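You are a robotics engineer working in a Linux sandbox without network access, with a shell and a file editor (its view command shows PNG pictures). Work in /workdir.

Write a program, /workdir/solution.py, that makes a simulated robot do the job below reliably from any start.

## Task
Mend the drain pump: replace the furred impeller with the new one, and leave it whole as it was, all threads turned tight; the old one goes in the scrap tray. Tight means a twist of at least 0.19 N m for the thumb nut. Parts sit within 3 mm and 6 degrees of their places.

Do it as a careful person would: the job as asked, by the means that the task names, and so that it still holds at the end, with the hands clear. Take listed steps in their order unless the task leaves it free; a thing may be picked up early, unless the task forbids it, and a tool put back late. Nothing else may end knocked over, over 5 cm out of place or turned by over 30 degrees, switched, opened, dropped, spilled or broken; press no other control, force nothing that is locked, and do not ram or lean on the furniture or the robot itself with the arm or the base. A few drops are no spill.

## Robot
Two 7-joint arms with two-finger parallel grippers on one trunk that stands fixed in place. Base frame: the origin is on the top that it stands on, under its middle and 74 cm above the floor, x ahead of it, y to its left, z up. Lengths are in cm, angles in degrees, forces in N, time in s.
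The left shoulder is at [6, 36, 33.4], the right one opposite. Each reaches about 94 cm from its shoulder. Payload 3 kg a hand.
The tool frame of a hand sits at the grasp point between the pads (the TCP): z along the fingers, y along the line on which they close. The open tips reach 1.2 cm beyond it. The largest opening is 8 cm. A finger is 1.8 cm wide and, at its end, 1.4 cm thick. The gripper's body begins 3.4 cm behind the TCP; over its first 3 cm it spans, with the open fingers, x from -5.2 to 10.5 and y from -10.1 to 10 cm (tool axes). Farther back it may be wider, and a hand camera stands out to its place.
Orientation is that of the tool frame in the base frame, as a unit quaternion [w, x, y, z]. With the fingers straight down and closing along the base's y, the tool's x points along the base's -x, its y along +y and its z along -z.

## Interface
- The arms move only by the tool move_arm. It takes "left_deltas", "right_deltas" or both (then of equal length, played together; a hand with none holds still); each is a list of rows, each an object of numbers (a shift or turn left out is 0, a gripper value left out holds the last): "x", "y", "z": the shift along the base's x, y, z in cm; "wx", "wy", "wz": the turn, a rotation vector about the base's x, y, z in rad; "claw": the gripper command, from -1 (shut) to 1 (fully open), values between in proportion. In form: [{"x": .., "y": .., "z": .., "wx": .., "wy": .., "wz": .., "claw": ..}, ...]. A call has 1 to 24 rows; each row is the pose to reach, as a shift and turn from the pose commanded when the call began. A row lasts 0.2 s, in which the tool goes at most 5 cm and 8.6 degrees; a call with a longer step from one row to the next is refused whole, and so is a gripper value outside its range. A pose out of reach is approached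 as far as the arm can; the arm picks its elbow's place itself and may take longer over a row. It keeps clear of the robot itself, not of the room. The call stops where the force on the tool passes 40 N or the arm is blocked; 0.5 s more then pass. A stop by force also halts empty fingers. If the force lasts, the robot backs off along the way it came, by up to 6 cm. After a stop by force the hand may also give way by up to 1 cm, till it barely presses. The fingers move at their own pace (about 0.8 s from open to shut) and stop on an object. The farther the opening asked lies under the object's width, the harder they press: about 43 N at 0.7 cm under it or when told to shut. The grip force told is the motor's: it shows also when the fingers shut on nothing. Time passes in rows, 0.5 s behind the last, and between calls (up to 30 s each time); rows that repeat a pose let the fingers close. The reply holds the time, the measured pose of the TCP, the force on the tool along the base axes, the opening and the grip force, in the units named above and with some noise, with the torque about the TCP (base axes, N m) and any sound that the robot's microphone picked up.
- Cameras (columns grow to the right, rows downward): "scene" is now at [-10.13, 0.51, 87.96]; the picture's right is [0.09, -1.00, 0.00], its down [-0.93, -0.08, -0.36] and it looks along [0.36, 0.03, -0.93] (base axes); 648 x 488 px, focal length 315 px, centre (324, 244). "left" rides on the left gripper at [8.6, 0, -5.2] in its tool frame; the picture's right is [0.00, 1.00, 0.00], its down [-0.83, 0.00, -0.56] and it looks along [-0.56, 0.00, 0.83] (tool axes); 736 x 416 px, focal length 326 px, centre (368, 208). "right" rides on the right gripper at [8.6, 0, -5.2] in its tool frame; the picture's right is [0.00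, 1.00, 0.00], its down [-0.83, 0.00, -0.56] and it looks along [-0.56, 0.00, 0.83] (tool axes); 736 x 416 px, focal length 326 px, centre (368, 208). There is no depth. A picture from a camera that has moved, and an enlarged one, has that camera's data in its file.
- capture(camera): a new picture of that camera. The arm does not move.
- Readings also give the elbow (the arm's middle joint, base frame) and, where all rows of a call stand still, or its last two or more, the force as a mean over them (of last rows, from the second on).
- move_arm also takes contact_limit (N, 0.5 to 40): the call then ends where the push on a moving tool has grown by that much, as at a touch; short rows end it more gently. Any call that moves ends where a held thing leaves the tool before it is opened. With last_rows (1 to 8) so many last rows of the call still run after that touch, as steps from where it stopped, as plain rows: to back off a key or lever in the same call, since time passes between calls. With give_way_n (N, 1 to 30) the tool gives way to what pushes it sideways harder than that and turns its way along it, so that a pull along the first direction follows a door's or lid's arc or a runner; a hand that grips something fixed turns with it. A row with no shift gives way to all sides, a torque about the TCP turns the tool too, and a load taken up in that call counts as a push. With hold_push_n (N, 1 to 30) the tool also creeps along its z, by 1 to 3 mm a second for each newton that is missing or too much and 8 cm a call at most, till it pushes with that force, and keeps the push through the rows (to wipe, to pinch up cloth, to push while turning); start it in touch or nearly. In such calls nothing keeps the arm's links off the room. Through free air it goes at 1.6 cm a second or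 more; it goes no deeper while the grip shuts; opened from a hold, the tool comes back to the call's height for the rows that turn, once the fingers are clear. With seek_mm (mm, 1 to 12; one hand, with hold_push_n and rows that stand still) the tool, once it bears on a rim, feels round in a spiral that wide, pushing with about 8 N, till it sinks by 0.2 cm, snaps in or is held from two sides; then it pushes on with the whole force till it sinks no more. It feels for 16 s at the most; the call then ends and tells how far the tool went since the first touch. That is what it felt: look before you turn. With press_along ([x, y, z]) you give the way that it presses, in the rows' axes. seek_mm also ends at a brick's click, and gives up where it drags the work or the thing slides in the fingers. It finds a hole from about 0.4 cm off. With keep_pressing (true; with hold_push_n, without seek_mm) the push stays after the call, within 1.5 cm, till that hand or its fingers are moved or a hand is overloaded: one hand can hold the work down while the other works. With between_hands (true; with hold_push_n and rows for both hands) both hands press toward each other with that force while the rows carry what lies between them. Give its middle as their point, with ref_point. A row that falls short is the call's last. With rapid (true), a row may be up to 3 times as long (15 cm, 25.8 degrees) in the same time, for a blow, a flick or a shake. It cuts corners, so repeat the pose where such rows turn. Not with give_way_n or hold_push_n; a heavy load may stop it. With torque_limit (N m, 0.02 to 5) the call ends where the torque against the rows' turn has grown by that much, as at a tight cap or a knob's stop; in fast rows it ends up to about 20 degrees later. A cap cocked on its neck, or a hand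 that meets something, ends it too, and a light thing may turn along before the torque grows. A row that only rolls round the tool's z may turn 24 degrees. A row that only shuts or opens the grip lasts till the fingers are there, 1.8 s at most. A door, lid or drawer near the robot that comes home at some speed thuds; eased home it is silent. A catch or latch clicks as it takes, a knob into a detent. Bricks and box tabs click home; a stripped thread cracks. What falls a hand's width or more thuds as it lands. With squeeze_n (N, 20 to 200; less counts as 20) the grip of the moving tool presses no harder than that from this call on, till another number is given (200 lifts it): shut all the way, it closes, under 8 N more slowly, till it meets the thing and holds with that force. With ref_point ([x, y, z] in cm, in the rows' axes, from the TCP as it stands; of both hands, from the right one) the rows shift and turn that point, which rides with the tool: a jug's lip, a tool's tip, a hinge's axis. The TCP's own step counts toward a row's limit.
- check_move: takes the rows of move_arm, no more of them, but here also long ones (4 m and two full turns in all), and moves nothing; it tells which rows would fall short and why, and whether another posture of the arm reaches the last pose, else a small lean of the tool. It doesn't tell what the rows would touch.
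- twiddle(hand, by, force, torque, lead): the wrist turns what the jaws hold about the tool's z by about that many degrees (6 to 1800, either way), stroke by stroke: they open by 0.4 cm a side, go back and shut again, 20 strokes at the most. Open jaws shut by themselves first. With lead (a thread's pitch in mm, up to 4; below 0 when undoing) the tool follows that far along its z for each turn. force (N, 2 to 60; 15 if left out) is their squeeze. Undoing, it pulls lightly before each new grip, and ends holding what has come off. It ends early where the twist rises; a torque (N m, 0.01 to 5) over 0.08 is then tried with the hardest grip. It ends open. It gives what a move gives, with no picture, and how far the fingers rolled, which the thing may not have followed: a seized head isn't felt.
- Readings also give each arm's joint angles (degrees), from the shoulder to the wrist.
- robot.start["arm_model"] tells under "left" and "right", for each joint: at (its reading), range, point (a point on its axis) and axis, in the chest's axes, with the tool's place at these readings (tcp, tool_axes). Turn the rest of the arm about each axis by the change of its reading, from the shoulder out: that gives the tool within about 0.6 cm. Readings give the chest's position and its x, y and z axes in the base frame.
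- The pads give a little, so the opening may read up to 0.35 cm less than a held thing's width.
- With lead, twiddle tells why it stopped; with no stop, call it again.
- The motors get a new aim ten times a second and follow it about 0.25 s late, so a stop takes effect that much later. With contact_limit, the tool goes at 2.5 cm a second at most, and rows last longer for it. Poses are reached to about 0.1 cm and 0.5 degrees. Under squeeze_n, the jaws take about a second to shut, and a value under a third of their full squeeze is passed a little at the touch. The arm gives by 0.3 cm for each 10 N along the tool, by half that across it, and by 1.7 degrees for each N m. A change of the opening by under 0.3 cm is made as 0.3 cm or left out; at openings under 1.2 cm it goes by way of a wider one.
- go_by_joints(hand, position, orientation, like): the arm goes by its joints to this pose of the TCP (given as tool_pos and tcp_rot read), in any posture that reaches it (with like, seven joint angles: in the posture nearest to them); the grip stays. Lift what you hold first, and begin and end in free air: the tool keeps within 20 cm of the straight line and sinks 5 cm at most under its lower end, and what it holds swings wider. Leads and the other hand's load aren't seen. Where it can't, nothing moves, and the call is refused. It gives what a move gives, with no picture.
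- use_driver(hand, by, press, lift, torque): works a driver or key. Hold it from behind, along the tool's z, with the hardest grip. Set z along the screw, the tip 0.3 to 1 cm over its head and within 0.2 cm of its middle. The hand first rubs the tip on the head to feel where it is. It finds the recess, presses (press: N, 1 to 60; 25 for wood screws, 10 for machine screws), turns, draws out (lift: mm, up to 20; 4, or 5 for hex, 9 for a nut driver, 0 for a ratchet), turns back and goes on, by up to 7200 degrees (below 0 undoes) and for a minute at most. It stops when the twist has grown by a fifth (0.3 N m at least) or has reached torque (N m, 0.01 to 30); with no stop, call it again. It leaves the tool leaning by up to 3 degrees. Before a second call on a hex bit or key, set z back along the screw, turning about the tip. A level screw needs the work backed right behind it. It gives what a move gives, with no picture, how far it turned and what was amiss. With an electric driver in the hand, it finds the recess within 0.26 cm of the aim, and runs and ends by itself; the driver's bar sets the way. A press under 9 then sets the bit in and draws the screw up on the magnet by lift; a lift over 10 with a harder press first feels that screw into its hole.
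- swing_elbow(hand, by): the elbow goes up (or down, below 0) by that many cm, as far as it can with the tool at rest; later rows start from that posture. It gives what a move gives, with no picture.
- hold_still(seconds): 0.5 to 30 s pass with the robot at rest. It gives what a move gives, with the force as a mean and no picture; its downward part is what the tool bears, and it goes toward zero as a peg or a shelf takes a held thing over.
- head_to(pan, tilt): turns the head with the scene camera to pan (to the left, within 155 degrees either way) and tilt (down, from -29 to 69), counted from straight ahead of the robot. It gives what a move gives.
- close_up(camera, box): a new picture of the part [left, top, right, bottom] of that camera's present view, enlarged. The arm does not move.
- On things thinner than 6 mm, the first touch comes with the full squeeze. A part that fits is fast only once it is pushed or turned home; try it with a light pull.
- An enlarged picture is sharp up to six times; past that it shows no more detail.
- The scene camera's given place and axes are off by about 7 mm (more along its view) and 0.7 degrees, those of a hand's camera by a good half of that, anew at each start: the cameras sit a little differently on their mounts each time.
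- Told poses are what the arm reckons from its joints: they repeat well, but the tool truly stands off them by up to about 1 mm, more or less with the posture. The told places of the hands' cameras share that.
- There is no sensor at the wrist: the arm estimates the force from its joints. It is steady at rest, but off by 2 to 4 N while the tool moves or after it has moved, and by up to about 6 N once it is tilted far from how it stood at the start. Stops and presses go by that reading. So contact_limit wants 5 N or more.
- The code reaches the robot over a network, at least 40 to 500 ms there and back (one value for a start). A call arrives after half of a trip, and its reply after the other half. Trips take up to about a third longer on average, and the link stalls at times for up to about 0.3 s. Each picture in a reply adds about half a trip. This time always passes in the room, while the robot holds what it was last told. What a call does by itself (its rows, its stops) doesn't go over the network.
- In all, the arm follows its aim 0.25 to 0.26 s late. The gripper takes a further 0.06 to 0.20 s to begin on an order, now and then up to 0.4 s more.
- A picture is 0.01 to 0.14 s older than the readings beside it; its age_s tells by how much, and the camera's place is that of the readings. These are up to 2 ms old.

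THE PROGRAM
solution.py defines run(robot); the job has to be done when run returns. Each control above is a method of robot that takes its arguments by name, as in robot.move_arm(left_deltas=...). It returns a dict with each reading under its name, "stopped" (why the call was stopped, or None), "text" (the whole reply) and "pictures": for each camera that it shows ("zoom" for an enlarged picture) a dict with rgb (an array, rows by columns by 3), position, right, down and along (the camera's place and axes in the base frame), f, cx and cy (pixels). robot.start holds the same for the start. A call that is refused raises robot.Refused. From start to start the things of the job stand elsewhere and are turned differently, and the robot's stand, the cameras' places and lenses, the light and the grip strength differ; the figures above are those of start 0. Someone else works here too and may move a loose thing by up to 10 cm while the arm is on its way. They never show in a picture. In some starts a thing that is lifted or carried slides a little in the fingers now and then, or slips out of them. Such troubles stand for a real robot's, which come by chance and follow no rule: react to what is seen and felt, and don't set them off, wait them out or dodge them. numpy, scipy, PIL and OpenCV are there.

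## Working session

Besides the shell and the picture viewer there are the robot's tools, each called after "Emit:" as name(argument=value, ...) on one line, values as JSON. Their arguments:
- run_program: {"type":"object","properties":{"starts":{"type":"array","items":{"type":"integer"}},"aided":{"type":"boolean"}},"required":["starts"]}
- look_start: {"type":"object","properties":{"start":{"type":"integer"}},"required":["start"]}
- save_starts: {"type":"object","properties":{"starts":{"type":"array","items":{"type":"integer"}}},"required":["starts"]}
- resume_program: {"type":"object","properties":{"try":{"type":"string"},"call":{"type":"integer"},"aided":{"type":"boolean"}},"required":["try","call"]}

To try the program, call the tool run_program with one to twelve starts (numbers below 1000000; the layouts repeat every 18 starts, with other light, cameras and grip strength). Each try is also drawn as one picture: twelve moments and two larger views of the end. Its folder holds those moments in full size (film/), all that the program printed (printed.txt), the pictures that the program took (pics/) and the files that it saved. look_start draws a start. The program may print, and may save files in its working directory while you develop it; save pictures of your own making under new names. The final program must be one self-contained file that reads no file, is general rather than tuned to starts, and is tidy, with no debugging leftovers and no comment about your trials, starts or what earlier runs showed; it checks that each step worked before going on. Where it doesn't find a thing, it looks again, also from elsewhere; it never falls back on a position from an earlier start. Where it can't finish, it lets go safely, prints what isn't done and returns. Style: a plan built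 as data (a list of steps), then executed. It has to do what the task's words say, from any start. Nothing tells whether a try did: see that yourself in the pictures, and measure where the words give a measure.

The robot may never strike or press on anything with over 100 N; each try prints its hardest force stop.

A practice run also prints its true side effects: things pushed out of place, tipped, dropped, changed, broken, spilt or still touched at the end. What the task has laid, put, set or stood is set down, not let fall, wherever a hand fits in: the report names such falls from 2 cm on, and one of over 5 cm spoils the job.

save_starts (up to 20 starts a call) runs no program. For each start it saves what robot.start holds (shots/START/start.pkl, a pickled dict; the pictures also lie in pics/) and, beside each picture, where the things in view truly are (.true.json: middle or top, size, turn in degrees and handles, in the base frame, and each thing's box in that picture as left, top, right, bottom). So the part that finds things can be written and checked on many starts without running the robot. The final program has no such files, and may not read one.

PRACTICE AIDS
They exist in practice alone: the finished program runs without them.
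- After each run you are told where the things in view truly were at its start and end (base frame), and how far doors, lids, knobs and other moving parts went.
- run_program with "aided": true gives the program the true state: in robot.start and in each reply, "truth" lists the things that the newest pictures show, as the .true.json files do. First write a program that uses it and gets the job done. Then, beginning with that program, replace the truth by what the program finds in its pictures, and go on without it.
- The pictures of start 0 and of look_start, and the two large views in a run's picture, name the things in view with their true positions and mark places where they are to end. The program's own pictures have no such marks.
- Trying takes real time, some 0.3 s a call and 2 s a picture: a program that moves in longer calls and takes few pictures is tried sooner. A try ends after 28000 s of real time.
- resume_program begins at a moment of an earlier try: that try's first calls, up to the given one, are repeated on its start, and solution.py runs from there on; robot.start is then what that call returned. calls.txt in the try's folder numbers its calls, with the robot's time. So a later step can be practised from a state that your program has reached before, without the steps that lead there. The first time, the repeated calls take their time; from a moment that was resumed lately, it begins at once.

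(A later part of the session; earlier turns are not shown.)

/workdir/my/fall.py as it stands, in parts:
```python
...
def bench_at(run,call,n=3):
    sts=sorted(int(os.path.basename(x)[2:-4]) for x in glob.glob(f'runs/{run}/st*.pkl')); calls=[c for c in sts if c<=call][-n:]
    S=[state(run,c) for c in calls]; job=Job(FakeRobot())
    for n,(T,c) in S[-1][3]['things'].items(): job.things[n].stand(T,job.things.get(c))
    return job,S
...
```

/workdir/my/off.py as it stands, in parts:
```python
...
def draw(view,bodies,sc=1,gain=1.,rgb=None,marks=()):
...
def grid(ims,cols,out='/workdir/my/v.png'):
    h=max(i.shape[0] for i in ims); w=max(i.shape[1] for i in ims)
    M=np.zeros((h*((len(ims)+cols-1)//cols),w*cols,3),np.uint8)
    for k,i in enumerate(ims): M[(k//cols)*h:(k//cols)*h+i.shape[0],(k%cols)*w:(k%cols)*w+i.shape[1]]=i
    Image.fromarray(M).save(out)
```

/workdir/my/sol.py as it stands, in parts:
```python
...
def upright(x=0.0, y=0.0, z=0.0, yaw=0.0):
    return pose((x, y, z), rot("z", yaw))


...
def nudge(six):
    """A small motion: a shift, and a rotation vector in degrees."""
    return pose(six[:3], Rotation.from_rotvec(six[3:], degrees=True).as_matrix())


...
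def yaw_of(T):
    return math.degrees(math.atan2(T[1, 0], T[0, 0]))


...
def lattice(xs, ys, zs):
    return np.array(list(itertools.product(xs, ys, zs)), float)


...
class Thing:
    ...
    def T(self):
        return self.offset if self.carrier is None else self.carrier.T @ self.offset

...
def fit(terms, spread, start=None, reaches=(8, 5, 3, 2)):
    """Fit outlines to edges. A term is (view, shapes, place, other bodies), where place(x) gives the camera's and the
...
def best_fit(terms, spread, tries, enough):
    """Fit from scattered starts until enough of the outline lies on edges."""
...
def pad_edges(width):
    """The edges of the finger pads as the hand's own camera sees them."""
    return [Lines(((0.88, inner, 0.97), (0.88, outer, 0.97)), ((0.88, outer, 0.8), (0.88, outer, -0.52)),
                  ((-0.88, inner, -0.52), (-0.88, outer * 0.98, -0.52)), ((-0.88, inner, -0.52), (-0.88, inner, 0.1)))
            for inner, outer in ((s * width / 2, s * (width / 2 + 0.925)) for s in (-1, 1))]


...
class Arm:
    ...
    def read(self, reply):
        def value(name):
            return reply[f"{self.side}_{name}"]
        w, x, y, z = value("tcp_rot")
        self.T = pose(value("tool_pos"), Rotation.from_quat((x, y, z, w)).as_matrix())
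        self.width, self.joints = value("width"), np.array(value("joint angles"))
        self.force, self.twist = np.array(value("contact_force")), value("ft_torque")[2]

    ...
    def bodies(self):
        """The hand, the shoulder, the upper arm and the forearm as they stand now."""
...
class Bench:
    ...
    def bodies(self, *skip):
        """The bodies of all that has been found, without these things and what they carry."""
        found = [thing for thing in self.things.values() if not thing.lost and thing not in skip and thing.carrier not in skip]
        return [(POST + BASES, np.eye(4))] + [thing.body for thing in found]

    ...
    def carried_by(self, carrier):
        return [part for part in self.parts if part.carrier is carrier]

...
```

```bash
cd /workdir && sed -n 1,32p runs/056_start222/log.txt | cut -c1-200; sed -n 318,350p runs/056_start222/log.txt | cut -c1-200; ls runs/056_start222/pics | head -80 | tr '\n' ' '; cat my/fall.py | head -40; cat my/make.py
```

```text
[0 0s] ==== get_ready
[1 3s]   mv r 10  [29.99, -20.01, 35.0] F [0.1, -1.6, -1.1] Tz -0.18 w 8.0 g 0.0 j [24, -51, 9, 27] e 60  
[2 6s]   mv l 8  [29.93, 20.01, 35.04] F [0.8, 1.6, -0.2] Tz -0.13 w 8.0 g 0.0 j [15, -52, 16, 21] e 59  
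[3 8s]   mv r 7  [29.99, -20.04, 46.05] F [0.2, -1.7, -2.7] Tz -0.13 w 8.0 g 0.2 j [34, -37, 1, -10] e 64  
[4 8s]   pic
[5 12s]   mv r 12  [30.04, -19.98, 45.92] F [1.0, -0.4, 1.3] Tz 0.08 w 8.0 g 0.0 j [59, -51, -8, -81] e 60  
[6 12s]   pic
[7 14s]   mv r 6  [29.96, -19.96, 46.03] F [0.5, -4.1, 0.7] Tz -0.05 w 8.0 g 0.0 j [46, -42, -2, -45] e 62  
[8 14s]   pic
[9 17s]   mv l 7  [30.01, 20.01, 46.03] F [1.3, -0.4, -1.9] Tz -0.22 w 8.0 g 0.0 j [25, -37, 8, -15] e 64  
[10 17s]   pic
[11 20s]   mv l 12  [29.97, 19.96, 46.0] F [0.5, 1.1, -0.7] Tz -0.27 w 8.0 g 0.2 j [49, -51, -2, -86] e 60  
[12 20s]   pic
[13 23s]   mv l 6  [30.03, 20.03, 45.95] F [-0.2, 1.0, -0.7] Tz -0.21 w 8.0 g 0.0 j [36, -42, 5, -51] e 62  
[14 23s]   pic
[14 23s] sweep leaflet (51.62 -16.12 0.00 y-80.0 l0.0) 3.07 cpu7.5
[14 23s] sweep pump (21.00 -3.00 0.00 y2.0 l0.0) 4.95 cpu13.9
[14 23s] sweep scrap tray (34.38 18.38 0.00 y46.4 l0.0) 4.83 cpu2.3
[14 23s] sweep new impeller (19.25 28.16 0.00 y6.0 l0.0) 5.20 cpu2.1
[16 54s]   mv r 21  [27.98, -74.17, 38.01] F [0.5, -3.0, 0.1] Tz -0.08 w 8.0 g 0.0 j [9, -42, -56, -16] e 60  
[18 58s]   mv l 11  [25.1, 4.11, 27.63] F [1.9, 1.1, 0.7] Tz -0.08 w 8.0 g 0.1 j [52, -27, 7, -64] e 65  
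[19 58s]   pic
[21 62s]   mv l 12  [24.09, -3.8, 20.22] F [1.0, 0.5, -1.4] Tz -0.34 w 8.0 g 0.0 j [64, -7, 2, -130] e 66  
[22 62s]   pic
[24 68s]   mv l 21  [18.75, -0.73, 20.17] F [1.3, 1.6, -1.8] Tz 0.02 w 8.0 g 0.0 j [53, -16, 19, 20] e 66  
[25 68s]   pic
[25 68s] best_fit [-0.01, -0.2, 0.19, 0.0, -0.0, -0.0] 1.00 cpu0.3
[25 68s] sweep pump (21.25 -2.94 0.00 y-0.0 l0.0) 2.43 cpu1.0
[25 68s] best_fit [-0.03, -0.06, 0.02, -0.34, 0.07, -0.11, -0.27, -0.06, -0.0, -0.03] 0.87 cpu0.6
[25 68s] best_fit [-0.01, -0.04, 0.01, -0.24, -0.02, -0.1, 0.27, 0.06, -0.03, -0.14] 0.75 cpu0.6
[25 68s] calibrate left (20.98 -3.00 -0.00 y-0.0 l0.0) [-0.038 -0.257  0.205] [-0.339  0.073 -0.108] cpu3.0
[25 68s] ==== unscrew left nut
[223 482s] ==== press_on new impeller
[225 489s]   mv l 24  [33.93, 64.67, 35.85] F [-1.0, 0.2, -1.4] Tz -0.18 w 7.96 g 0.1 j [-22, -27, -20, -33] e 65  
[226 490s]   mv l 5  [27.92, 74.06, 38.03] F [0.4, 1.4, -2.4] Tz -0.19 w 7.96 g 0.0 j [-28, -24, -29, -35] e 65  
[227 492s]   POSTURE swing_elbow right 0 [28.01, -74.12, 38.03] [-36.6, -22.0, -20.8, 133.0, -8.7, 68.1, -37.8] [0.5, -35.52, 65.6] None chest axes: [[1.0, 0.0001, 0.0], [-0.0001, 1.0, 0.0], [0.0, 0.0
[229 498s]   mv r 24  [21.93, -8.69, 29.41] F [0.5, -3.8, 0.7] Tz -0.03 w 8.0 g 0.0 j [20, -43, 42, -56] e 61  
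[230 500s]   mv r 2  [21.67, -5.83, 29.12] F [2.6, -4.1, -1.3] Tz -0.12 w 8.0 g 0.1 j [20, -38, 45, -56] e 62  
[231 500s]   pic
[232 502s]   POSTURE swing_elbow right 0 [21.7, -5.81, 29.08] [64.4, -27.2, 2.6, 150.7, -8.6, 68.4, -34.3] [2.6, -42.21, 65.29] None chest axes: [[1.0, 0.0001, 0.0], [-0.0001, 1.0, 0.0], [0.0, 0.0, 1.
[234 506s]   mv r 12  [21.11, -3.03, 20.62] F [0.5, -4.2, 0.3] Tz -0.25 w 8.0 g 0.1 j [55, -13, 8, 24] e 66  
[235 506s]   pic
[237 511s]   mv r 21  [24.14, -3.03, 20.2] F [-1.0, -0.9, -0.1] Tz 0.04 w 8.0 g 0.0 j [72, -17, -12, -114] e 66  
[238 511s]   pic
[238 511s] best_fit [-0.07, -0.29, 1.36, 0.0, 0.0, 0.0] 0.98 cpu0.2
[238 511s] best_fit [-0.2, 0.02, -0.02, 0.16, 0.95, -0.43, -0.1, 0.02, -0.18, 0.98] 0.70 cpu0.7
[238 511s] calibrate right (20.87 -3.01 -0.18 y1.0 l0.0) [-0.27  -0.271  1.334] [ 0.164  0.954 -0.432] cpu1.5
[239 511s]   ck right hand would fall short: row 14, 15, 16, 17, 18, 19, 20, 21, 22, 23, 24 (row 14: the arm would meet the other arm; short by 2.5 cm and 3.0 degrees; no clear posture reaches the las
[240 511s]   ck right hand would fall short: row 15, 16, 17, 18, 19, 20, 21, 22, 23, 24 (row 15: the arm would meet the other arm; short by 3.5 cm and 2.0 degrees; no clear posture reaches the last po
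[241 511s]   ck right hand would fall short: row 15, 16, 17, 18, 19, 20, 21, 22, 23, 24 (row 15: the arm would meet the other arm; short by 0.6 cm and 0.0 degrees; no clear posture reaches the last po
[242 511s]   ck right hand would fall short: row 15, 16, 17, 18, 19, 20, 21, 22, 23, 24 (row 15: the arm would meet the other arm; short by 0.6 cm and 0.0 degrees; no clear posture reaches the last po
[243 511s]   ck right hand would fall short: row 16, 17, 18, 19, 20, 21, 22, 23, 24 (row 16: the arm would meet the other arm; short by 3.6 cm and 0.0 degrees; no clear posture reaches the last pose f
[244 511s]   ck right hand would fall short: row 16, 17, 18, 19, 20, 21, 22, 23, 24 (row 16: the arm would meet the other arm; short by 3.6 cm and 0.0 degrees; no clear posture reaches the last pose f
[245 511s]   ck right hand would fall short: row 16, 17, 18, 19, 20, 21, 22, 23, 24 (row 16: the arm would meet the other arm; short by 3.3 cm and 2.0 degrees; no clear posture reaches the last pose f
[246 511s]   ck right hand would fall short: row 16, 17, 18, 19, 20, 21, 22, 23, 24 (row 16: the arm would meet the other arm; short by 1.0 cm and 1.0 degrees; no clear posture reaches the last pose f
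[247 511s]   ck right hand would fall short: row 16, 17, 18, 19, 20, 21, 22, 23, 24 (row 16: the arm would meet the other arm; short by 0.7 cm and 0.0 degrees; no clear posture reaches the last pose f
[248 511s]   ck right hand would fall short: row 17, 18, 19, 20, 21, 22, 23, 24 (row 17: the arm would meet the other arm; short by 3.6 cm and 0.0 degrees; no clear posture reaches the last pose from 
[249 511s]   ck right hand would fall short: row 17, 18, 19, 20, 21, 22, 23, 24 (row 17: the arm would meet the other arm; short by 3.6 cm and 0.0 degrees; no clear posture reaches the last pose from 
[250 511s]   ck right hand would fall short: row 17, 18, 19, 20, 21, 22, 23, 24 (row 17: the arm would meet the other arm; short by 0.6 cm and 0.0 degrees; no clear posture reaches the last pose from 
[251 511s]   ck right hand would fall short: row 14, 15, 16, 17, 18, 19, 20, 21, 22, 23, 24 (row 14: the arm would meet the other arm; short by 2.5 cm and 3.0 degrees; no clear posture reaches the las
[252 511s]   ck right hand would fall short: row 15, 16, 17, 18, 19, 20, 21, 22, 23, 24 (row 15: the arm would meet the other arm; short by 3.5 cm and 2.0 degrees; no clear posture reaches the last po
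[253 511s]   ck right hand would fall short: row 15, 16, 17, 18, 19, 20, 21, 22, 23, 24 (row 15: the arm would meet the other arm; short by 0.6 cm and 0.0 degrees; no clear posture reaches the last po
[254 511s]   ck right hand would fall short: row 15, 16, 17, 18, 19, 20, 21, 22, 23, 24 (row 15: the arm would meet the other arm; short by 0.6 cm and 0.0 degrees; no clear posture reaches the last po
[255 511s]   ck right hand would fall short: row 16, 17, 18, 19, 20, 21, 22, 23, 24 (row 16: the arm would meet the other arm; short by 3.6 cm and 0.0 degrees; no clear posture reaches the last pose f
[256 511s]   ck right hand would fall short: row 16, 17, 18, 19, 20, 21, 22, 23, 24 (row 16: the arm would meet the other arm; short by 3.6 cm and 0.0 degrees; no clear posture reaches the last pose f
000_left.json 000_left.png 000_right.json 000_right.png 000_scene.json 000_scene.png 005_right.json 005_right.png 008_right.json 008_right.png 010_right.json 010_right.png 013_left.json 013_left.png 015_left.json 015_left.png 018_left.json 018_left.png 025_left.json 025_left.png 029_left.json 029_left.png 033_left.json 033_left.png 037_left.json 037_left.png 041_left.json 041_left.png 094_left.json 094_left.png 1000_right.json 1000_right.png 1003_right.json 1003_right.png 1006_right.json 1006_right.png 1009_right.json 1009_right.png 1012_right.json 1012_right.png 1015_right.json 1015_right.png 1018_right.json 1018_right.png 1021_right.json 1021_right.png 1024_right.json 1024_right.png 1027_right.json 1027_right.png 102_left.json 102_left.png 1031_right.json 1031_right.png 1035_right.json 1035_right.png 1038_right.json 1038_right.png 1042_right.json 1042_right.png 1045_right.json 1045_right.png 1048_right.json 1048_right.png 1052_right.json 1052_right.png 1055_right.json 1055_right.png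 1058_right.json 1058_right.png 105_left.json 105_left.png 1062_right.json 1062_right.png 1065_right.json 1065_right.png 1068_right.json 1068_right.png 1071_right.json 1071_right.png """fall.py run:call:part ... : see_fallen offline on the three pictures up to that call"""
from show import *
class FakeRobot:
    Refused=KeyError
    def __init__(s): s.start=pickle.load(open('/workdir/shots/0/start.pkl','rb'))
def bench_at(run,call,n=3):
    sts=sorted(int(os.path.basename(x)[2:-4]) for x in glob.glob(f'runs/{run}/st*.pkl')); calls=[c for c in sts if c<=call][-n:]
    S=[state(run,c) for c in calls]; job=Job(FakeRobot())
    for n,(T,c) in S[-1][3]['things'].items(): job.things[n].stand(T,job.things.get(c))
    return job,S
def sheet(job,S,part,size=150):
    ims=[]
    for v,rgb,_,_ in S:
        sc=200/size; im=draw(v,[part.body],sc=sc,rgb=rgb,gain=1.3); u,w=(v.project(part.centre)*sc).astype(int); im=np.pad(im,((100,100),(100,100),(0,0)))
        u=np.clip(u,0,im.shape[1]-200); w=np.clip(w,0,im.shape[0]-200); ims.append(im[w:w+200,u:u+200])
    return ims
if __name__=='__main__':
    ims=[]
    for a in sys.argv[1:]:
        run,call,name=a.split(':'); run=run if '_' in run else '028_start'+run
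        job,S=bench_at(run,int(call)); part=[p for p in job.parts if p.name.startswith(name)][0]; part.lost=True; t=time.time()
        views=[s[0] for s in S]; mid=np.mean([apply(v.cam,(0,0,29)) for v in views],0)*(1,1,0); part.stand(upright(*mid)); part.lost=True
        sup,T=job.see_fallen(views,part,part.T,15,[]); job.note_lie(part,T); ok=''
        print(a,ok,part.centre,'tilt',round(float(tilt_of(part.T))),'yaw',round(yaw_of(part.T)),getattr(part.carrier,'name',None),f'{sup:.2f} {time.time()-t:.0f}s',flush=True)
        pickle.dump((part.T,getattr(part.carrier,'name',None)),open(f'/tmp/f_{run}_{call}.pkl','wb'))
        ims+=sheet(job,S,part,40+20*part.radius)
    grid(ims,6)
"""make.py [tail files]: joins my/p/*.py into my/sol.py, and with the tails into solution.py"""
import glob,sys
core=''.join(open(f).read() for f in sorted(glob.glob('/workdir/my/p/*.py')))
open('/workdir/my/sol.py','w').write(core)
open('/workdir/solution.py','w').write(core+''.join('\n'+open(f).read() for f in sys.argv[1:]))
print(core.count('\n'),'lines')
```

```bash
cd /workdir && grep -h "calibrate" runs/05[0236]_*/log.txt | awk '{print}' | cut -c1-140 | sed 's/^\[[0-9]* //' | head -90
```

```text
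64s] calibrate left (12.70 -2.80 -0.07 y-45.2 l0.0) [-0.094 -0.093  0.207] [-0.232 -0.009 -0.056] cpu3.1
239s] calibrate right (12.77 -2.83 0.02 y-44.8 l0.0) [-0.638 -0.517 -0.964] [ 0.587 -0.123  0.066] cpu1.7
63s] calibrate left (12.68 -2.82 -0.04 y-45.1 l0.0) [ 0.04  -0.114 -0.63 ] [0.224 0.092 0.048] cpu3.3
235s] calibrate right (12.68 -2.82 0.01 y-44.9 l0.0) [-0.012 -0.045  0.114] [ 0.197 -0.028  0.016] cpu1.2
62s] calibrate left (12.73 -2.79 -0.01 y-45.1 l0.0) [ 0.184  0.261 -0.264] [ 0.096 -0.56   0.109] cpu3.2
223s] calibrate right (12.74 -2.85 -0.01 y-44.7 l0.0) [ 0.091 -0.022 -0.101] [-0.638 -0.034 -0.104] cpu1.3
70s] calibrate right (25.98 6.99 -0.04 y0.1 l0.0) [-0.354  0.185 -0.202] [-0.008  0.069 -0.239] cpu3.4
65s] calibrate right (31.00 2.01 -0.02 y0.2 l0.0) [-0.077 -0.27   0.515] [-0.304 -0.005 -0.297] cpu3.2
538s] calibrate left (30.96 1.97 -0.05 y0.0 l0.0) [ 0.034 -0.195  0.383] [-0.366 -0.051  0.215] cpu1.1
73s] calibrate right (30.93 17.01 -0.00 y0.1 l0.0) [-0.163  0.213  0.13 ] [-0.285 -0.164 -0.164] cpu3.4
66s] calibrate right (30.96 6.99 -0.02 y0.1 l0.0) [ 0.101  0.137 -0.137] [-0.163  0.264 -0.038] cpu3.3
502s] calibrate left (30.95 7.02 0.01 y-0.1 l0.0) [ 0.195  0.178 -0.958] [-0.405 -0.019 -0.36 ] cpu1.9
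65s] calibrate right (30.95 6.96 -0.02 y0.2 l0.0) [0.394 0.181 0.09 ] [-0.138  0.356 -0.219] cpu3.2
66s] calibrate right (30.96 7.00 -0.02 y0.1 l0.0) [ 0.047  0.273 -0.471] [-0.243 -0.334  0.326] cpu4.0
66s] calibrate right (30.99 7.01 -0.04 y-0.0 l0.0) [0.219 0.086 0.08 ] [ 0.597  0.2   -0.045] cpu3.0
72s] calibrate left (20.95 -2.95 -0.04 y0.1 l0.0) [-0.545  0.067  0.528] [ 0.389  0.192 -0.299] cpu5.8
664s] calibrate right (20.99 -2.98 0.03 y0.2 l0.0) [ 0.117 -0.212 -0.259] [-0.014  0.256 -0.158] cpu1.1
71s] calibrate left (38.21 -22.64 0.03 y45.1 l0.0) [-0.084 -0.063  0.644] [0.036 0.293 0.191] cpu3.2
68s] calibrate right (25.98 7.02 0.00 y0.1 l0.0) [-0.251  0.063 -0.028] [ 0.209  0.211 -0.299] cpu2.4
68s] calibrate right (25.98 1.97 -0.02 y-0.1 l0.0) [-0.29  -0.125 -0.492] [0.11  0.213 0.199] cpu4.2
59s] calibrate left (38.10 -22.63 -0.01 y45.0 l0.0) [-0.592  0.256 -0.567] [-0.128 -0.403  0.358] cpu2.7
66s] calibrate right (26.01 6.99 -0.05 y0.0 l0.0) [ 0.266 -0.069  0.151] [ 0.211 -0.339  0.379] cpu2.6
69s] calibrate right (30.98 2.00 -0.02 y0.3 l0.0) [-0.121  0.263 -0.275] [-0.334 -0.374 -0.466] cpu2.9
56s] calibrate left (12.65 -2.77 -0.00 y-45.1 l0.0) [-0.251 -0.093 -0.678] [0.19  0.052 0.582] cpu2.9
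217s] calibrate right (12.67 -2.87 -0.02 y-44.9 l0.0) [ 0.034 -0.284  0.7  ] [ 0.148 -0.02   0.25 ] cpu1.1
61s] calibrate left (20.97 -3.01 0.02 y-0.1 l0.0) [ 0.264 -0.056 -0.036] [ 0.411 -0.438  0.269] cpu2.4
671s] calibrate right (20.97 -3.01 -0.01 y-0.2 l0.0) [-0.089  0.238  0.608] [ 0.036  0.085 -0.115] cpu1.1
61s] calibrate right (30.96 17.00 -0.01 y0.1 l0.0) [-0.296 -0.188 -0.229] [-0.215 -0.001 -0.066] cpu2.5
58s] calibrate right (30.98 6.96 -0.02 y0.0 l0.0) [-0.093 -0.247  0.526] [-0.049  0.082  0.227] cpu3.4
420s] calibrate left (30.96 6.98 -0.01 y-0.4 l0.0) [ 0.337 -0.011 -0.351] [ 0.154 -0.026 -0.096] cpu0.8
67s] calibrate right (30.96 6.98 0.01 y-0.1 l0.0) [-0.3    0.437  0.577] [-0.047 -0.088  0.353] cpu2.9
62s] calibrate right (30.93 6.98 -0.04 y0.1 l0.0) [0.131 0.489 0.115] [-0.173  0.164  0.209] cpu2.5
71s] calibrate right (31.04 6.94 -0.06 y-0.1 l0.0) [-0.102  0.258 -0.325] [ 0.013  0.214 -0.077] cpu2.8
61s] calibrate right (25.98 1.99 -0.02 y-0.0 l0.0) [ 0.114 -0.25   0.161] [ 0.187 -0.114 -0.118] cpu3.2
64s] calibrate right (25.97 2.00 -0.03 y0.1 l0.0) [-0.238  0.018 -0.403] [ 0.052 -0.029  0.153] cpu4.9
64s] calibrate right (30.99 6.97 0.02 y-0.0 l0.0) [-0.466 -0.119  0.343] [ 0.227 -0.126  0.298] cpu3.5
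63s] calibrate right (26.02 2.04 0.01 y0.1 l0.0) [0.138 0.222 0.479] [ 0.226 -0.252 -0.233] cpu2.9
61s] calibrate right (30.98 6.99 -0.02 y0.2 l0.0) [-0.093 -0.123 -0.991] [-0.15   0.189  0.112] cpu5.0
63s] calibrate right (30.97 2.00 -0.02 y0.1 l0.0) [-0.015  0.157  0.19 ] [-0.028 -0.152 -0.076] cpu2.8
64s] calibrate left (38.13 -22.56 -0.08 y45.2 l0.0) [-0.425 -0.095 -0.176] [ 0.185 -0.09  -0.097] cpu2.9
63s] calibrate left (12.67 -2.84 -0.01 y-45.2 l0.0) [-0.123  0.154 -0.293] [-0.162  0.358 -0.256] cpu2.8
233s] calibrate right (12.69 -2.81 -0.03 y-44.8 l0.0) [-0.253  0.1    0.252] [-0.596 -0.044  0.155] cpu1.1
65s] calibrate left (20.95 -2.97 -0.02 y-0.1 l0.0) [-0.018 -0.124 -0.528] [ 0.411 -0.372  0.105] cpu5.2
513s] calibrate right (21.06 -3.05 -0.11 y-0.1 l0.0) [-0.061 -0.108 -0.513] [ 0.414 -0.138  0.097] cpu1.0
75s] calibrate right (30.99 17.00 -0.03 y-0.3 l0.0) [0.118 0.346 0.225] [-0.782 -0.215  0.177] cpu2.9
62s] calibrate left (12.73 -2.81 -0.03 y-45.0 l0.0) [ 0.163 -0.105  0.106] [ 0.006 -0.323 -0.071] cpu2.7
234s] calibrate right (12.74 -2.76 0.03 y-44.7 l0.0) [ 0.463 -0.01  -0.179] [ 0.517 -0.178 -0.053] cpu1.2
59s] calibrate left (12.72 -2.84 0.01 y-45.1 l0.0) [ 0.358  0.226 -0.567] [ 0.234  0.123 -0.129] cpu2.9
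216s] calibrate right (12.67 -2.80 -0.03 y-44.7 l0.0) [0.163 0.225 0.182] [0.205 0.302 0.107] cpu1.1
67s] calibrate left (38.21 -22.63 -0.01 y45.1 l0.0) [-0.125  0.009 -0.232] [ 0.215 -0.353 -0.174] cpu3.0
68s] calibrate right (26.03 6.95 -0.08 y-0.1 l0.0) [0.204 0.373 0.224] [ 0.24  -0.379 -0.126] cpu2.8
61s] calibrate left (12.70 -2.81 -0.03 y-44.9 l0.0) [ 0.174 -0.107  0.105] [-0.002 -0.408 -0.058] cpu3.1
232s] calibrate right (12.74 -2.75 0.04 y-44.7 l0.0) [ 0.472 -0.022 -0.182] [ 0.466 -0.262 -0.076] cpu1.2
68s] calibrate left (20.98 -3.00 -0.00 y-0.0 l0.0) [-0.038 -0.257  0.205] [-0.339  0.073 -0.108] cpu3.0
511s] calibrate right (20.87 -3.01 -0.18 y1.0 l0.0) [-0.27  -0.271  1.334] [ 0.164  0.954 -0.432] cpu1.5
65s] calibrate left (38.16 -22.60 -0.02 y45.1 l0.0) [-0.015 -0.163 -0.354] [-0.309 -0.096  0.166] cpu3.1
58s] calibrate left (12.77 -2.82 0.02 y-45.0 l0.0) [ 0.347  0.238 -0.579] [ 0.317  0.185 -0.141] cpu2.7
215s] calibrate right (12.66 -2.81 -0.00 y-44.7 l0.0) [0.172 0.222 0.185] [0.191 0.264 0.112] cpu1.2
58s] calibrate left (12.75 -2.82 -0.02 y-45.2 l0.0) [ 0.055  0.228 -0.737] [0.399 0.161 0.159] cpu3.6
216s] calibrate right (12.65 -2.92 0.05 y-44.9 l0.0) [-0.336 -0.199 -0.298] [-0.119  0.27   0.296] cpu1.3
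58s] calibrate left (12.73 -2.80 -0.01 y-45.0 l0.0) [-0.534  0.014 -0.086] [-0.139 -0.11   0.014] cpu2.7
210s] calibrate right (12.74 -2.77 0.02 y-44.9 l0.0) [ 0.007 -0.227  0.627] [-0.069 -0.12   0.119] cpu1.3
56s] calibrate left (12.64 -2.84 -0.02 y-45.2 l0.0) [ 0.098 -0.202  0.02 ] [ 0.499  0.206 -0.187] cpu3.8
210s] calibrate right (12.69 -2.85 0.01 y-44.8 l0.0) [-0.01  -0.044 -0.967] [ 0.254  0.063 -0.124] cpu1.3
58s] calibrate left (12.69 -2.72 -0.08 y-44.8 l0.0) [ 0.032 -0.058  0.05 ] [-0.107  0.066 -0.054] cpu2.6
214s] calibrate right (12.73 -2.83 0.01 y-44.8 l0.0) [-0.132  0.    -0.072] [ 0.096 -0.002 -0.243] cpu1.1
56s] calibrate left (12.71 -2.81 -0.01 y-45.2 l0.0) [-0.107 -0.233 -0.048] [-0.046 -0.066  0.178] cpu3.2
208s] calibrate right (12.72 -2.73 0.04 y-45.0 l0.0) [0.036 0.234 0.613] [ 0.051 -0.135  0.266] cpu1.2
63s] calibrate left (12.72 -2.80 -0.04 y-44.9 l0.0) [ 0.244  0.18  -0.492] [-0.043  0.194 -0.171] cpu2.5
230s] calibrate right (12.73 -2.86 -0.06 y-45.0 l0.0) [-0.262  0.074 -0.368] [0.029 0.151 0.045] cpu1.1
```

```bash
cd /workdir && cat my/show.py; for r in runs/05[0236]_*/log.txt; do grep -B1 "calibrate" $r | grep best_fit | awk -v r=$r '{print $(NF-1)}' | tr '\n' ' '; echo -n "| "; done
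```

```text
"""show.py run cols call[:bodies] ...: pictures of a try with the beliefs (before the picture was used) drawn in"""
from off import *
import os
def state(run,call):
    st=pickle.load(open(f'runs/{run}/st{call:03d}.pkl','rb')); sts=sorted(int(os.path.basename(x)[2:-4]) for x in glob.glob(f'runs/{run}/st*.pkl')); fs=sorted((x for x in glob.glob(f'runs/{run}/pics/*.png') if '/000_' not in x),key=lambda x:int(os.path.basename(x).split('_')[0])); f=fs[sts.index(call)-len(sts)]
    p=pic(f); told=pose(p['position'],Rotation.from_matrix(np.array([p['right'],p['down'],p['along']]).T).as_matrix()); v=View(p,st.get('tool',told@inverse(CAMERA_MOUNT))[:3,3],st['width'],st['fix'])
    things={t.name:t for t in (make_pump(),make_tray(),make_leaflet(),make_nut('left nut',4.6),make_nut('right nut',-4.6),make_plate(),make_housing(),make_impeller('furred impeller','tan'),make_impeller('new impeller','blue'))}
    for n,(T,c) in st['things'].items(): things[n].stand(T); things[n].on=c
    return v,p['rgb'],{n:t for n,t in things.items() if t.offset is not None},st
if __name__=='__main__':
    ims=[]
    for c in sys.argv[3:]:
        v,rgb,th,_=state(sys.argv[1],int(c)); sc=float(os.environ.get('SC',1))
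        im=draw(v,[] if os.environ.get('RAW') else [t.body for t in th.values()],sc=sc,rgb=rgb,gain=float(os.environ.get('GAIN',1.2))); cv2.putText(im,c,(5,20),0,.7,(255,255,0),2); ims.append(im)
    grid(ims,int(sys.argv[2]))
0.73 0.83 | 0.70 0.89 | 0.74 0.90 | 0.75 | 0.76 0.89 | 0.74 | 0.72 0.88 | 0.72 | 0.72 | 0.73 | 0.69 0.85 | 0.78 | 0.74 | 0.69 | 0.78 | 0.77 | 0.74 | 0.90 0.83 | 0.75 0.85 | 0.75 | 0.73 0.83 | 0.75 | 0.75 | 0.74 | 0.76 | 0.66 | 0.71 | 0.74 | 0.68 | 0.76 | 0.71 | 0.75 0.90 | 0.68 0.78 | 0.75 | 0.76 0.89 | 0.75 0.88 | 0.76 | 0.77 | 0.76 0.91 | 0.75 0.70 | 0.77 | 0.77 0.88 | 0.73 0.85 | 0.75 0.89 | 0.77 0.91 | 0.76 0.89 | 0.73 0.83 | 0.74 0.87 | 
```

```bash
cd /workdir && python3 my/make.py my/t_log.py && cat > /tmp/cal.py <<'E'
import sys; sys.path.insert(0,'/workdir/my')
from fall import *
import re
def cal_calls(run):
    out=[];pics=[]
    for l in open(f'runs/{run}/log.txt'):
        m=re.match(r'\[(\d+) ',l)
        if not m: continue
        if l.rstrip().endswith('pic'): pics.append(int(m.group(1)))
        if '] calibrate' in l: out.append((l.split()[3],pics[-3:]))
    return out
def setup(run,calls):
    job,S=bench_at(run,calls[-1]); views=[s[0] for s in S]; pump=job.pump; width=S[-1][3]['width']
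    def pad_terms(fix):
        return [(view, pad_edges(width), lambda x, view=view: (view.mount @ fix @ nudge(x[:6]), view.tool), []) for view in views]
    def pump_terms(fix, T):
        pieces = [(pump.shapes, np.eye(4))] + [(part.shapes, part.offset) for part in job.carried_by(pump)]
        return [(view, shapes,
                 lambda x, view=view, offset=offset: (view.mount @ fix @ nudge(x[:6]), T @ upright(*x[6:]) @ offset),
                 [(other, T @ place) for other, place in pieces if other is not shapes] + job.bodies(pump))
                for view in views for shapes, offset in pieces]
    return job,S,views,pad_terms,pump_terms
if __name__=='__main__':
  for run in sys.argv[1:]:
    side,calls=cal_calls(run)[-1]
    job,S,views,pad_terms,pump_terms=setup(run,calls); pump=job.pump
    x,s=best_fit(pad_terms(np.eye(4)), (0.3, 0.3, 0.5, 0.01, 0.01, 0.01), 40, 0.9); print(run,'pad',x.round(2),s)
    fix=nudge(x[:6]); T=upright(*pump.T[:2,3],0,yaw_of(pump.T))
    spread=(0.15, 0.1, 0.15, 0.5, 0.5, 0.5, 0.3, 0.3, 0.05, 1.5)
    starts=np.random.default_rng(0).normal(size=(12,10))*spread; starts[0]=0
    for st in starts:
        x,s=fit(pad_terms(fix)+pump_terms(fix,T),spread,st); print('   ',x.round(2),round(s,2))
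    print('tight')
    spread=(0.15, 0.1, 0.15, 0.5, 0.5, 0.5, 0.06, 0.06, 0.04, 0.2)
    starts=np.random.default_rng(0).normal(size=(12,10))*spread; starts[0]=0
    for st in starts:
        x,s=fit(pad_terms(fix)+pump_terms(fix,T),spread,st); print('   ',x.round(2),round(s,2))
E
python3 /tmp/cal.py 056_start222
```

```text
1796 lines
056_start222 pad [-0.07 -0.29  1.36  0.    0.    0.  ] 0.9777777777777777
    [-0.12  0.04 -0.03  0.29  0.63 -0.18  0.05 -0.02 -0.03 -0.28] 0.59
    [-0.19  0.02 -0.02  0.13  0.9  -0.42 -0.09  0.01 -0.15  1.02] 0.69
    [-0.21  0.02 -0.02  0.16  0.98 -0.42 -0.1   0.02 -0.18  0.84] 0.68
    [-0.2   0.02 -0.02  0.16  0.95 -0.43 -0.1   0.02 -0.18  0.98] 0.7
    [-0.    0.04 -0.03  0.28  0.09  0.11  0.25 -0.09 -0.13  0.26] 0.68
    [-0.11  0.03 -0.02  0.25  0.58 -0.15  0.07 -0.02 -0.03 -0.23] 0.6
    [ 0.01  0.04 -0.03  0.28  0.05  0.12  0.26 -0.1  -0.14  0.3 ] 0.68
    [ 0.3   0.21  0.34  0.44 -0.4   0.03  0.1   0.19  0.07  0.39] 0.65
    [-0.08 -0.02  0.01 -0.19  0.38 -0.15  0.09  0.03 -0.1   0.95] 0.66
    [ 0.    0.04 -0.03  0.29  0.07  0.1   0.26 -0.1  -0.13  0.31] 0.68
    [ 0.19  0.21  0.34  0.4   0.24 -0.07  0.   -0.04 -0.06  0.75] 0.65
    [ 0.01  0.04 -0.03  0.28  0.05  0.12  0.26 -0.1  -0.14  0.32] 0.67
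tight
    [-0.17  0.04 -0.03  0.3   0.87 -0.26 -0.02  0.   -0.09 -0.09] 0.62
    [-0.17  0.01 -0.02  0.08  0.88 -0.26 -0.09  0.03 -0.12  0.38] 0.65
    [-0.17  0.04 -0.03  0.3   0.85 -0.26 -0.02 -0.   -0.09 -0.1 ] 0.62
    [-0.17  0.04 -0.03  0.28  0.86 -0.26 -0.03  0.   -0.1  -0.06] 0.62
    [ 0.31 -0.2  -0.38 -0.25 -0.26  0.17  0.12 -0.06  0.01  0.2 ] 0.81
    [-0.17  0.04 -0.03  0.3   0.86 -0.26 -0.03  0.   -0.1  -0.07] 0.62
    [-0.16  0.04 -0.03  0.3   0.83 -0.25 -0.01  0.   -0.08 -0.12] 0.6
    [ 0.22  0.2   0.35  0.4   0.13  0.11  0.02 -0.03 -0.04  0.37] 0.64
    [-0.17  0.01 -0.02  0.08  0.87 -0.26 -0.09  0.03 -0.12  0.37] 0.65
    [-0.17  0.01 -0.02  0.1   0.87 -0.26 -0.08  0.02 -0.12  0.32] 0.64
    [ 0.23  0.2   0.35  0.4   0.12  0.11  0.02 -0.03 -0.04  0.37] 0.64
    [-0.16  0.04 -0.03  0.3   0.82 -0.25 -0.01  0.   -0.08 -0.13] 0.6
```

```bash
cd /workdir && cat > /tmp/cal2.py <<'E'
exec(open('/tmp/cal.py').read().split("if __name__")[0])
for run in sys.argv[1:]:
    side,calls=cal_calls(run)[-1]
    job,S,views,pad_terms,pump_terms=setup(run,calls); pump=job.pump
    spread=np.array((0.3, 0.3, 0.5, 0.01, 0.01, 0.01))
    starts=np.random.default_rng(0).normal(size=(40,6))*spread; starts[0]=0
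    res=sorted(((round(s,2),tuple(x[:3].round(2).tolist())) for x,s in (fit(pad_terms(np.eye(4)),spread,st) for st in starts)),reverse=True)
    print(run,res[:14])
    x,s=best_fit(pad_terms(np.eye(4)), (0.3, 0.3, 0.5, 0.01, 0.01, 0.01), 40, 0.9)
    fix=nudge(x[:6]); T=upright(*pump.T[:2,3],0,yaw_of(pump.T))
    spread=(0.2, 0.2, 0.3, 0.5, 0.5, 0.5, 0.1, 0.1, 0.05, 0.3)
    starts=np.random.default_rng(0).normal(size=(40,10))*spread; starts[0]=0; t=time.time()
    res=[fit(pad_terms(fix)+pump_terms(fix,T),spread,st) for st in starts]
    for x,s in sorted(res,key=lambda r:-r[1])[:10]: print('   ',(fix@nudge(x[:6]))[:3,3].round(2),x[3:].round(2),round(s,2))
    print(time.time()-t)
E
python3 /tmp/cal2.py 056_start222; cd my && SC=1.3 python3 show.py 2>/dev/null; cd .. && SC=1.2 python3 my/show.py 056_start222 2 231 235 238; ls my/*.png
```

```text
056_start222 [(np.float64(0.98), (-0.07, -0.29, 1.36)), (np.float64(0.46), (0.18, -0.15, 0.5)), (np.float64(0.45), (-0.07, -0.01, 0.92)), (np.float64(0.44), (0.41, 0.06, 0.85)), (np.float64(0.43), (0.17, -0.05, 0.35)), (np.float64(0.4), (0.32, -0.07, -0.05)), (np.float64(0.36), (-0.3, 0.01, 0.31)), (np.float64(0.36), (-0.3, -0.38, -0.54)), (np.float64(0.36), (-0.44, -0.11, 0.11)), (np.float64(0.34), (-0.02, -0.12, -0.13)), (np.float64(0.34), (-0.02, -0.13, -0.13)), (np.float64(0.34), (-0.19, -0.26, -0.39)), (np.float64(0.33), (0.1, -0.22, 0.37)), (np.float64(0.33), (-0.03, -0.13, -0.14))]
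    [ 0.24 -0.5   0.97] [-0.26 -0.27  0.17  0.12 -0.06  0.02  0.24] 0.8
    [ 0.24 -0.5   0.97] [-0.26 -0.27  0.16  0.12 -0.06  0.02  0.23] 0.8
    [ 0.24 -0.5   0.97] [-0.26 -0.27  0.17  0.12 -0.06  0.02  0.25] 0.8
    [ 0.24 -0.5   0.97] [-0.26 -0.27  0.17  0.12 -0.06  0.02  0.25] 0.8
    [ 0.24 -0.5   0.97] [-0.26 -0.27  0.17  0.12 -0.06  0.02  0.24] 0.8
    [ 0.05 -0.31  1.39] [ 0.17 -0.15  0.85  0.24 -0.06 -0.12 -0.31] 0.69
    [-0.25 -0.28  1.34] [ 0.13  0.91 -0.33 -0.1   0.02 -0.16  0.64] 0.67
    [-0.07 -0.27  1.34] [ 0.15  0.14  0.17  0.22 -0.04 -0.03  0.19] 0.67
    [-0.24 -0.28  1.34] [ 0.14  0.85 -0.3  -0.1   0.02 -0.16  0.66] 0.67
    [ 0.65 -0.25  1.36] [ 0.22 -1.23  0.37  0.2  -0.02 -0.12 -0.23] 0.67
6.233732223510742
my/m0.png
my/m1.png
my/m2.png
my/v.png
my/v2.png
```

```bash
cd /workdir && cat > /tmp/cal3.py <<'E'
exec(open('/tmp/cal.py').read().split("if __name__")[0])
run='056_start222'
side,calls=cal_calls(run)[-1]
job,S,views,pad_terms,pump_terms=setup(run,calls); pump=job.pump; ims=[]
for six,d in (((0.24,-0.5,0.97,-0.26,-0.27,0.17),(0.12,-0.06,0.02,0.24)),((-0.27,-0.27,1.334,0.16,0.95,-0.43),(-0.1,0.02,-0.18,0.98))):
    fix=nudge(np.array(six)); print(fit(pad_terms(fix),np.full(6,1e-3))[1], fit(pump_terms(fix,pump.T@upright(*d)),np.full(10,1e-3))[1])
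    for v,rgb,_,st in S[1:]:
        v.cam=v.mount@fix
        ims.append(draw(v,[(pump.shapes,pump.T@upright(*d)),(pad_edges(st['width']),v.tool)],sc=1.3,rgb=rgb,gain=1.2))
grid(ims,2)
E
python3 /tmp/cal3.py; grep -n "def grid" -A6 my/off.py
```

```text
0.9791666666666666 0.7955390334572491
0.9888888888888889 0.6766169154228856
30:def grid(ims,cols,out='/workdir/my/v.png'):
31-    h=max(i.shape[0] for i in ims); w=max(i.shape[1] for i in ims)
32-    M=np.zeros((h*((len(ims)+cols-1)//cols),w*cols,3),np.uint8)
33-    for k,i in enumerate(ims): M[(k//cols)*h:(k//cols)*h+i.shape[0],(k%cols)*w:(k%cols)*w+i.shape[1]]=i
34-    Image.fromarray(M).save(out)
```

View /workdir/my/v.png

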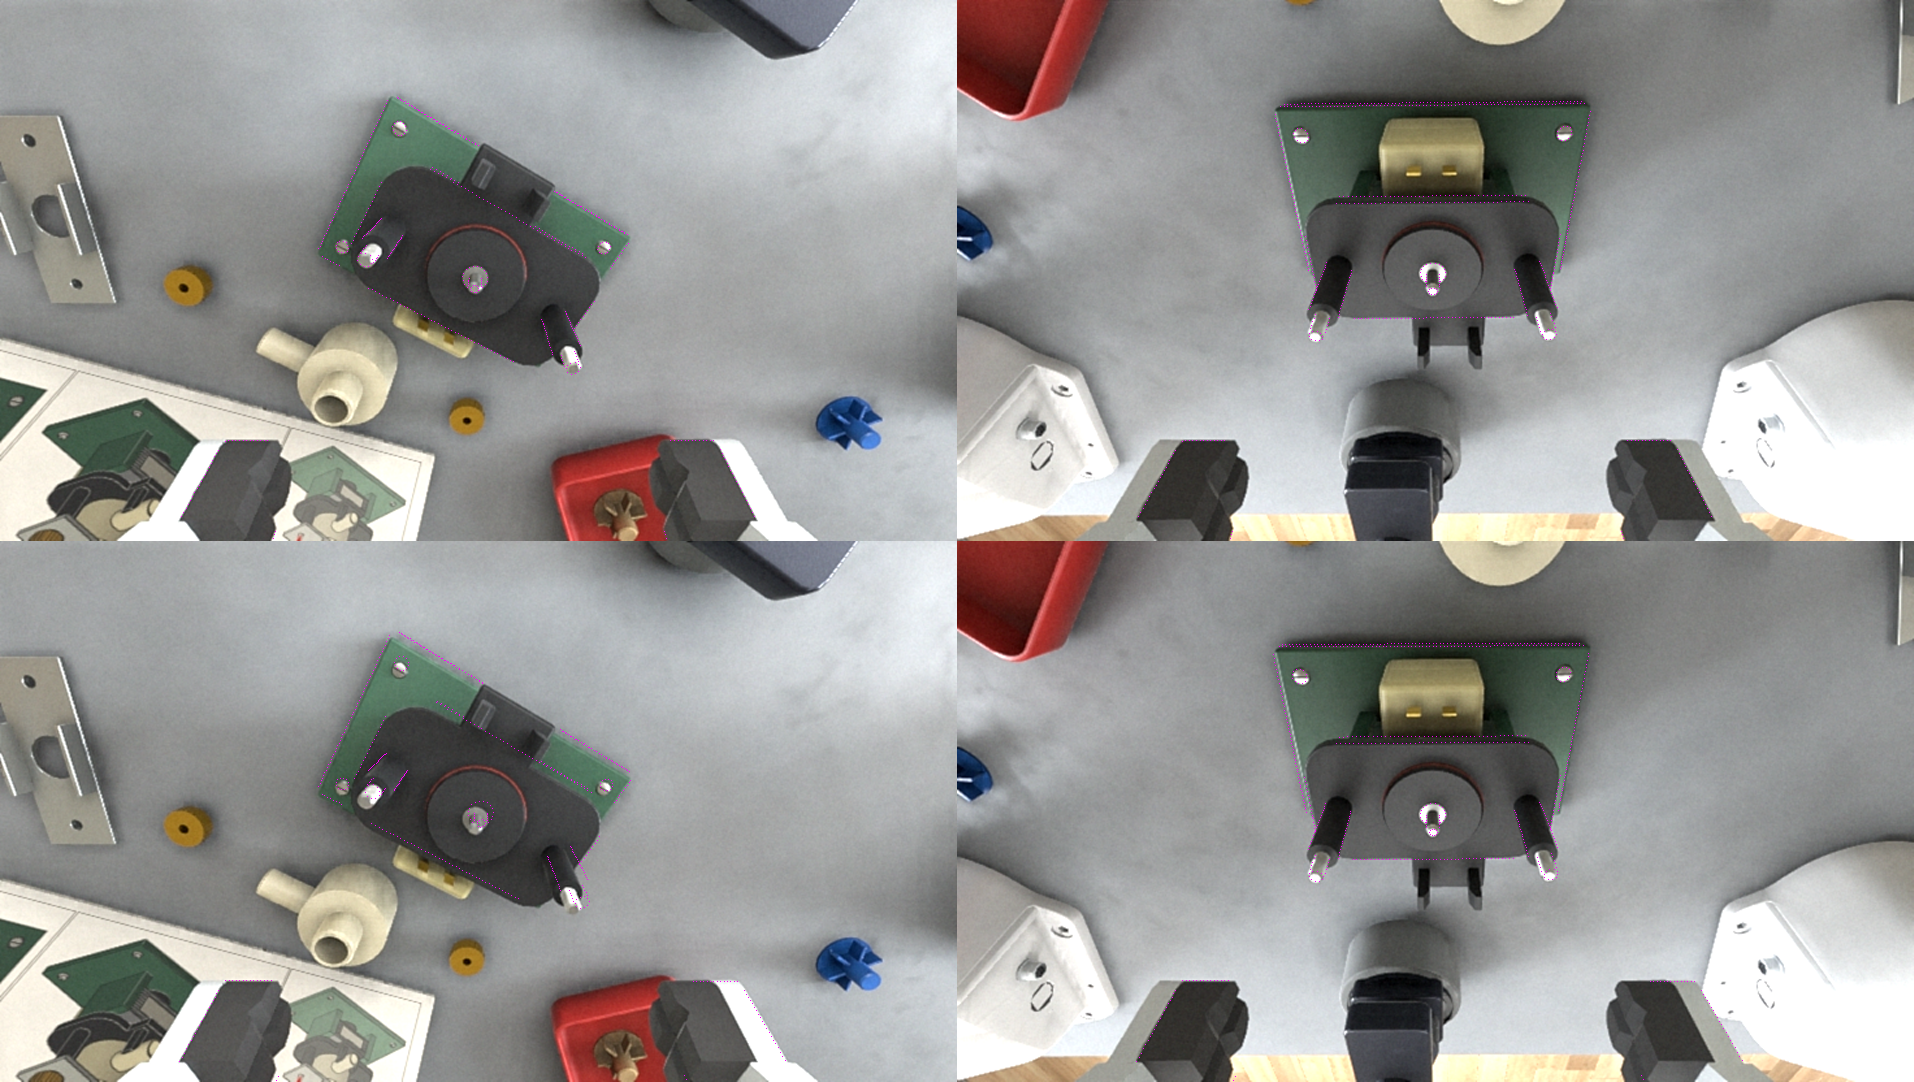

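```bash
cd /workdir && cat > /tmp/cal4.py <<'E'
exec(open('/tmp/cal.py').read().split("if __name__")[0])
for run in sys.argv[1:]:
  for side,calls in cal_calls(run):
    job,S,views,pad_terms,pump_terms=setup(run,calls); pump=job.pump; t=time.time()
    spread=np.array((0.3, 0.3, 0.5, 0.01, 0.01, 0.01))
    starts=lattice(np.arange(-3,4)*0.28,np.arange(-3,4)*0.28,np.arange(-3,4)*0.45)
    res=[fit(pad_terms(np.eye(4))[:1],spread,np.r_[st,0,0,0]) for st in starts]
    import collections
    c=collections.Counter((tuple(x[:3].round(1).tolist())) for x,s in res if s>0.8); sup={tuple(x[:3].round(1).tolist()):round(float(s),2) for x,s in res if s>0.8}
    print(run,side,[(k,n,sup[k]) for k,n in c.most_common()],round(time.time()-t,1),flush=True)
E
python3 /tmp/cal4.py $(cd runs; ls -d 056_* 053_* )
```

```text
053_start192 right [((0.1, -0.3, 0.2), 19, 1.0), ((0.1, -0.0, 1.0), 2, 0.83), ((0.1, 0.0, 1.1), 1, 0.83)] 1.5
053_start193 right [((-0.3, 0.0, -0.4), 20, 0.98)] 1.5
053_start194 right [((-0.5, -0.1, 0.4), 7, 0.98), ((-0.5, -0.2, 0.4), 2, 0.93)] 1.6
053_start195 right [((0.1, 0.2, 0.5), 10, 0.92)] 1.5
053_start196 right [((-0.1, -0.1, -1.0), 10, 0.92)] 1.7
053_start197 right [((-0.0, 0.2, 0.2), 21, 1.0)] 1.7
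053_start200 left [((-0.4, -0.1, -0.2), 18, 1.0)] 1.7
053_start203 left [((-0.0, 0.2, -0.3), 15, 0.95)] 1.7
053_start203 right [((-0.3, 0.2, 0.2), 10, 1.0)] 1.7
053_start204 left [((-0.1, -0.2, -0.5), 27, 1.0)] 1.6
053_start204 right [((-0.1, -0.2, -0.5), 23, 0.95)] 1.6
053_start205 right [((0.1, 0.5, 0.2), 6, 1.0)] 1.6
053_start221 left [((0.1, -0.1, 0.1), 15, 0.89)] 1.6
053_start221 right [((0.4, -0.1, -0.1), 16, 0.98)] 1.6
053_start239 left [((0.4, 0.2, -0.5), 16, 0.98)] 1.6
053_start239 right [((0.2, 0.2, 0.2), 12, 0.89), ((0.3, 0.1, 0.1), 2, 0.8)] 1.7
056_start218 left [((-0.2, -0.0, -0.2), 24, 0.95)] 1.6
056_start219 right [((0.1, 0.3, 0.2), 13, 0.96)] 1.5
056_start221 left [((0.1, -0.1, 0.1), 16, 0.87)] 1.6
056_start221 right [((0.4, -0.1, -0.1), 14, 0.95)] 1.6
056_start222 left [((-0.0, -0.2, 0.2), 21, 1.0), ((-0.0, 0.1, 1.0), 3, 0.87)] 1.6
056_start222 right [((0.2, -0.4, 0.9), 6, 1.0), ((0.4, -0.3, 1.4), 3, 0.97), ((-0.1, -0.3, 1.3), 2, 0.93), ((-0.1, -0.3, 1.4), 2, 0.93)] 1.5
056_start236 left [((-0.0, -0.1, -0.4), 27, 1.0)] 1.4
056_start239 left [((0.4, 0.2, -0.5), 13, 0.98)] 1.3
056_start239 right [((0.2, 0.2, 0.2), 10, 0.91), ((0.3, 0.1, 0.1), 3, 0.8), ((0.4, 0.3, 0.7), 1, 0.81)] 1.5
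056_start257 left [((0.1, 0.2, -0.7), 17, 1.0)] 1.5
056_start257 right [((-0.3, -0.2, -0.3), 16, 0.98)] 1.6
056_start275 left [((-0.6, 0.0, -0.1), 14, 0.98)] 1.5
056_start275 right [((0.2, -0.1, 1.0), 4, 0.83), ((-0.0, -0.2, 0.6), 2, 1.0), ((-0.0, 0.2, 1.2), 1, 0.81), ((-0.0, 0.1, 1.4), 1, 0.85)] 1.6
056_start293 left [((0.2, -0.3, 0.1), 17, 0.9)] 1.5
056_start293 right [((0.0, -0.1, -0.9), 10, 0.95), ((0.2, 0.1, -0.5), 1, 0.81)] 1.6
056_start311 left [((0.1, -0.0, 0.1), 11, 0.96), ((0.1, -0.0, 0.0), 9, 0.96)] 1.6
056_start311 right [((-0.1, -0.0, -0.1), 13, 0.93)] 1.5
056_start329 left [((-0.1, -0.2, -0.0), 16, 0.95)] 1.5
056_start329 right [((-0.0, 0.2, 0.6), 6, 0.98), ((0.1, 0.2, 0.5), 1, 0.81)] 1.6
056_start347 left [((0.3, 0.2, -0.5), 16, 1.0)] 1.6
056_start347 right [((-0.2, 0.1, -0.4), 13, 0.9), ((-0.2, 0.0, -0.5), 2, 0.81)] 1.5
```

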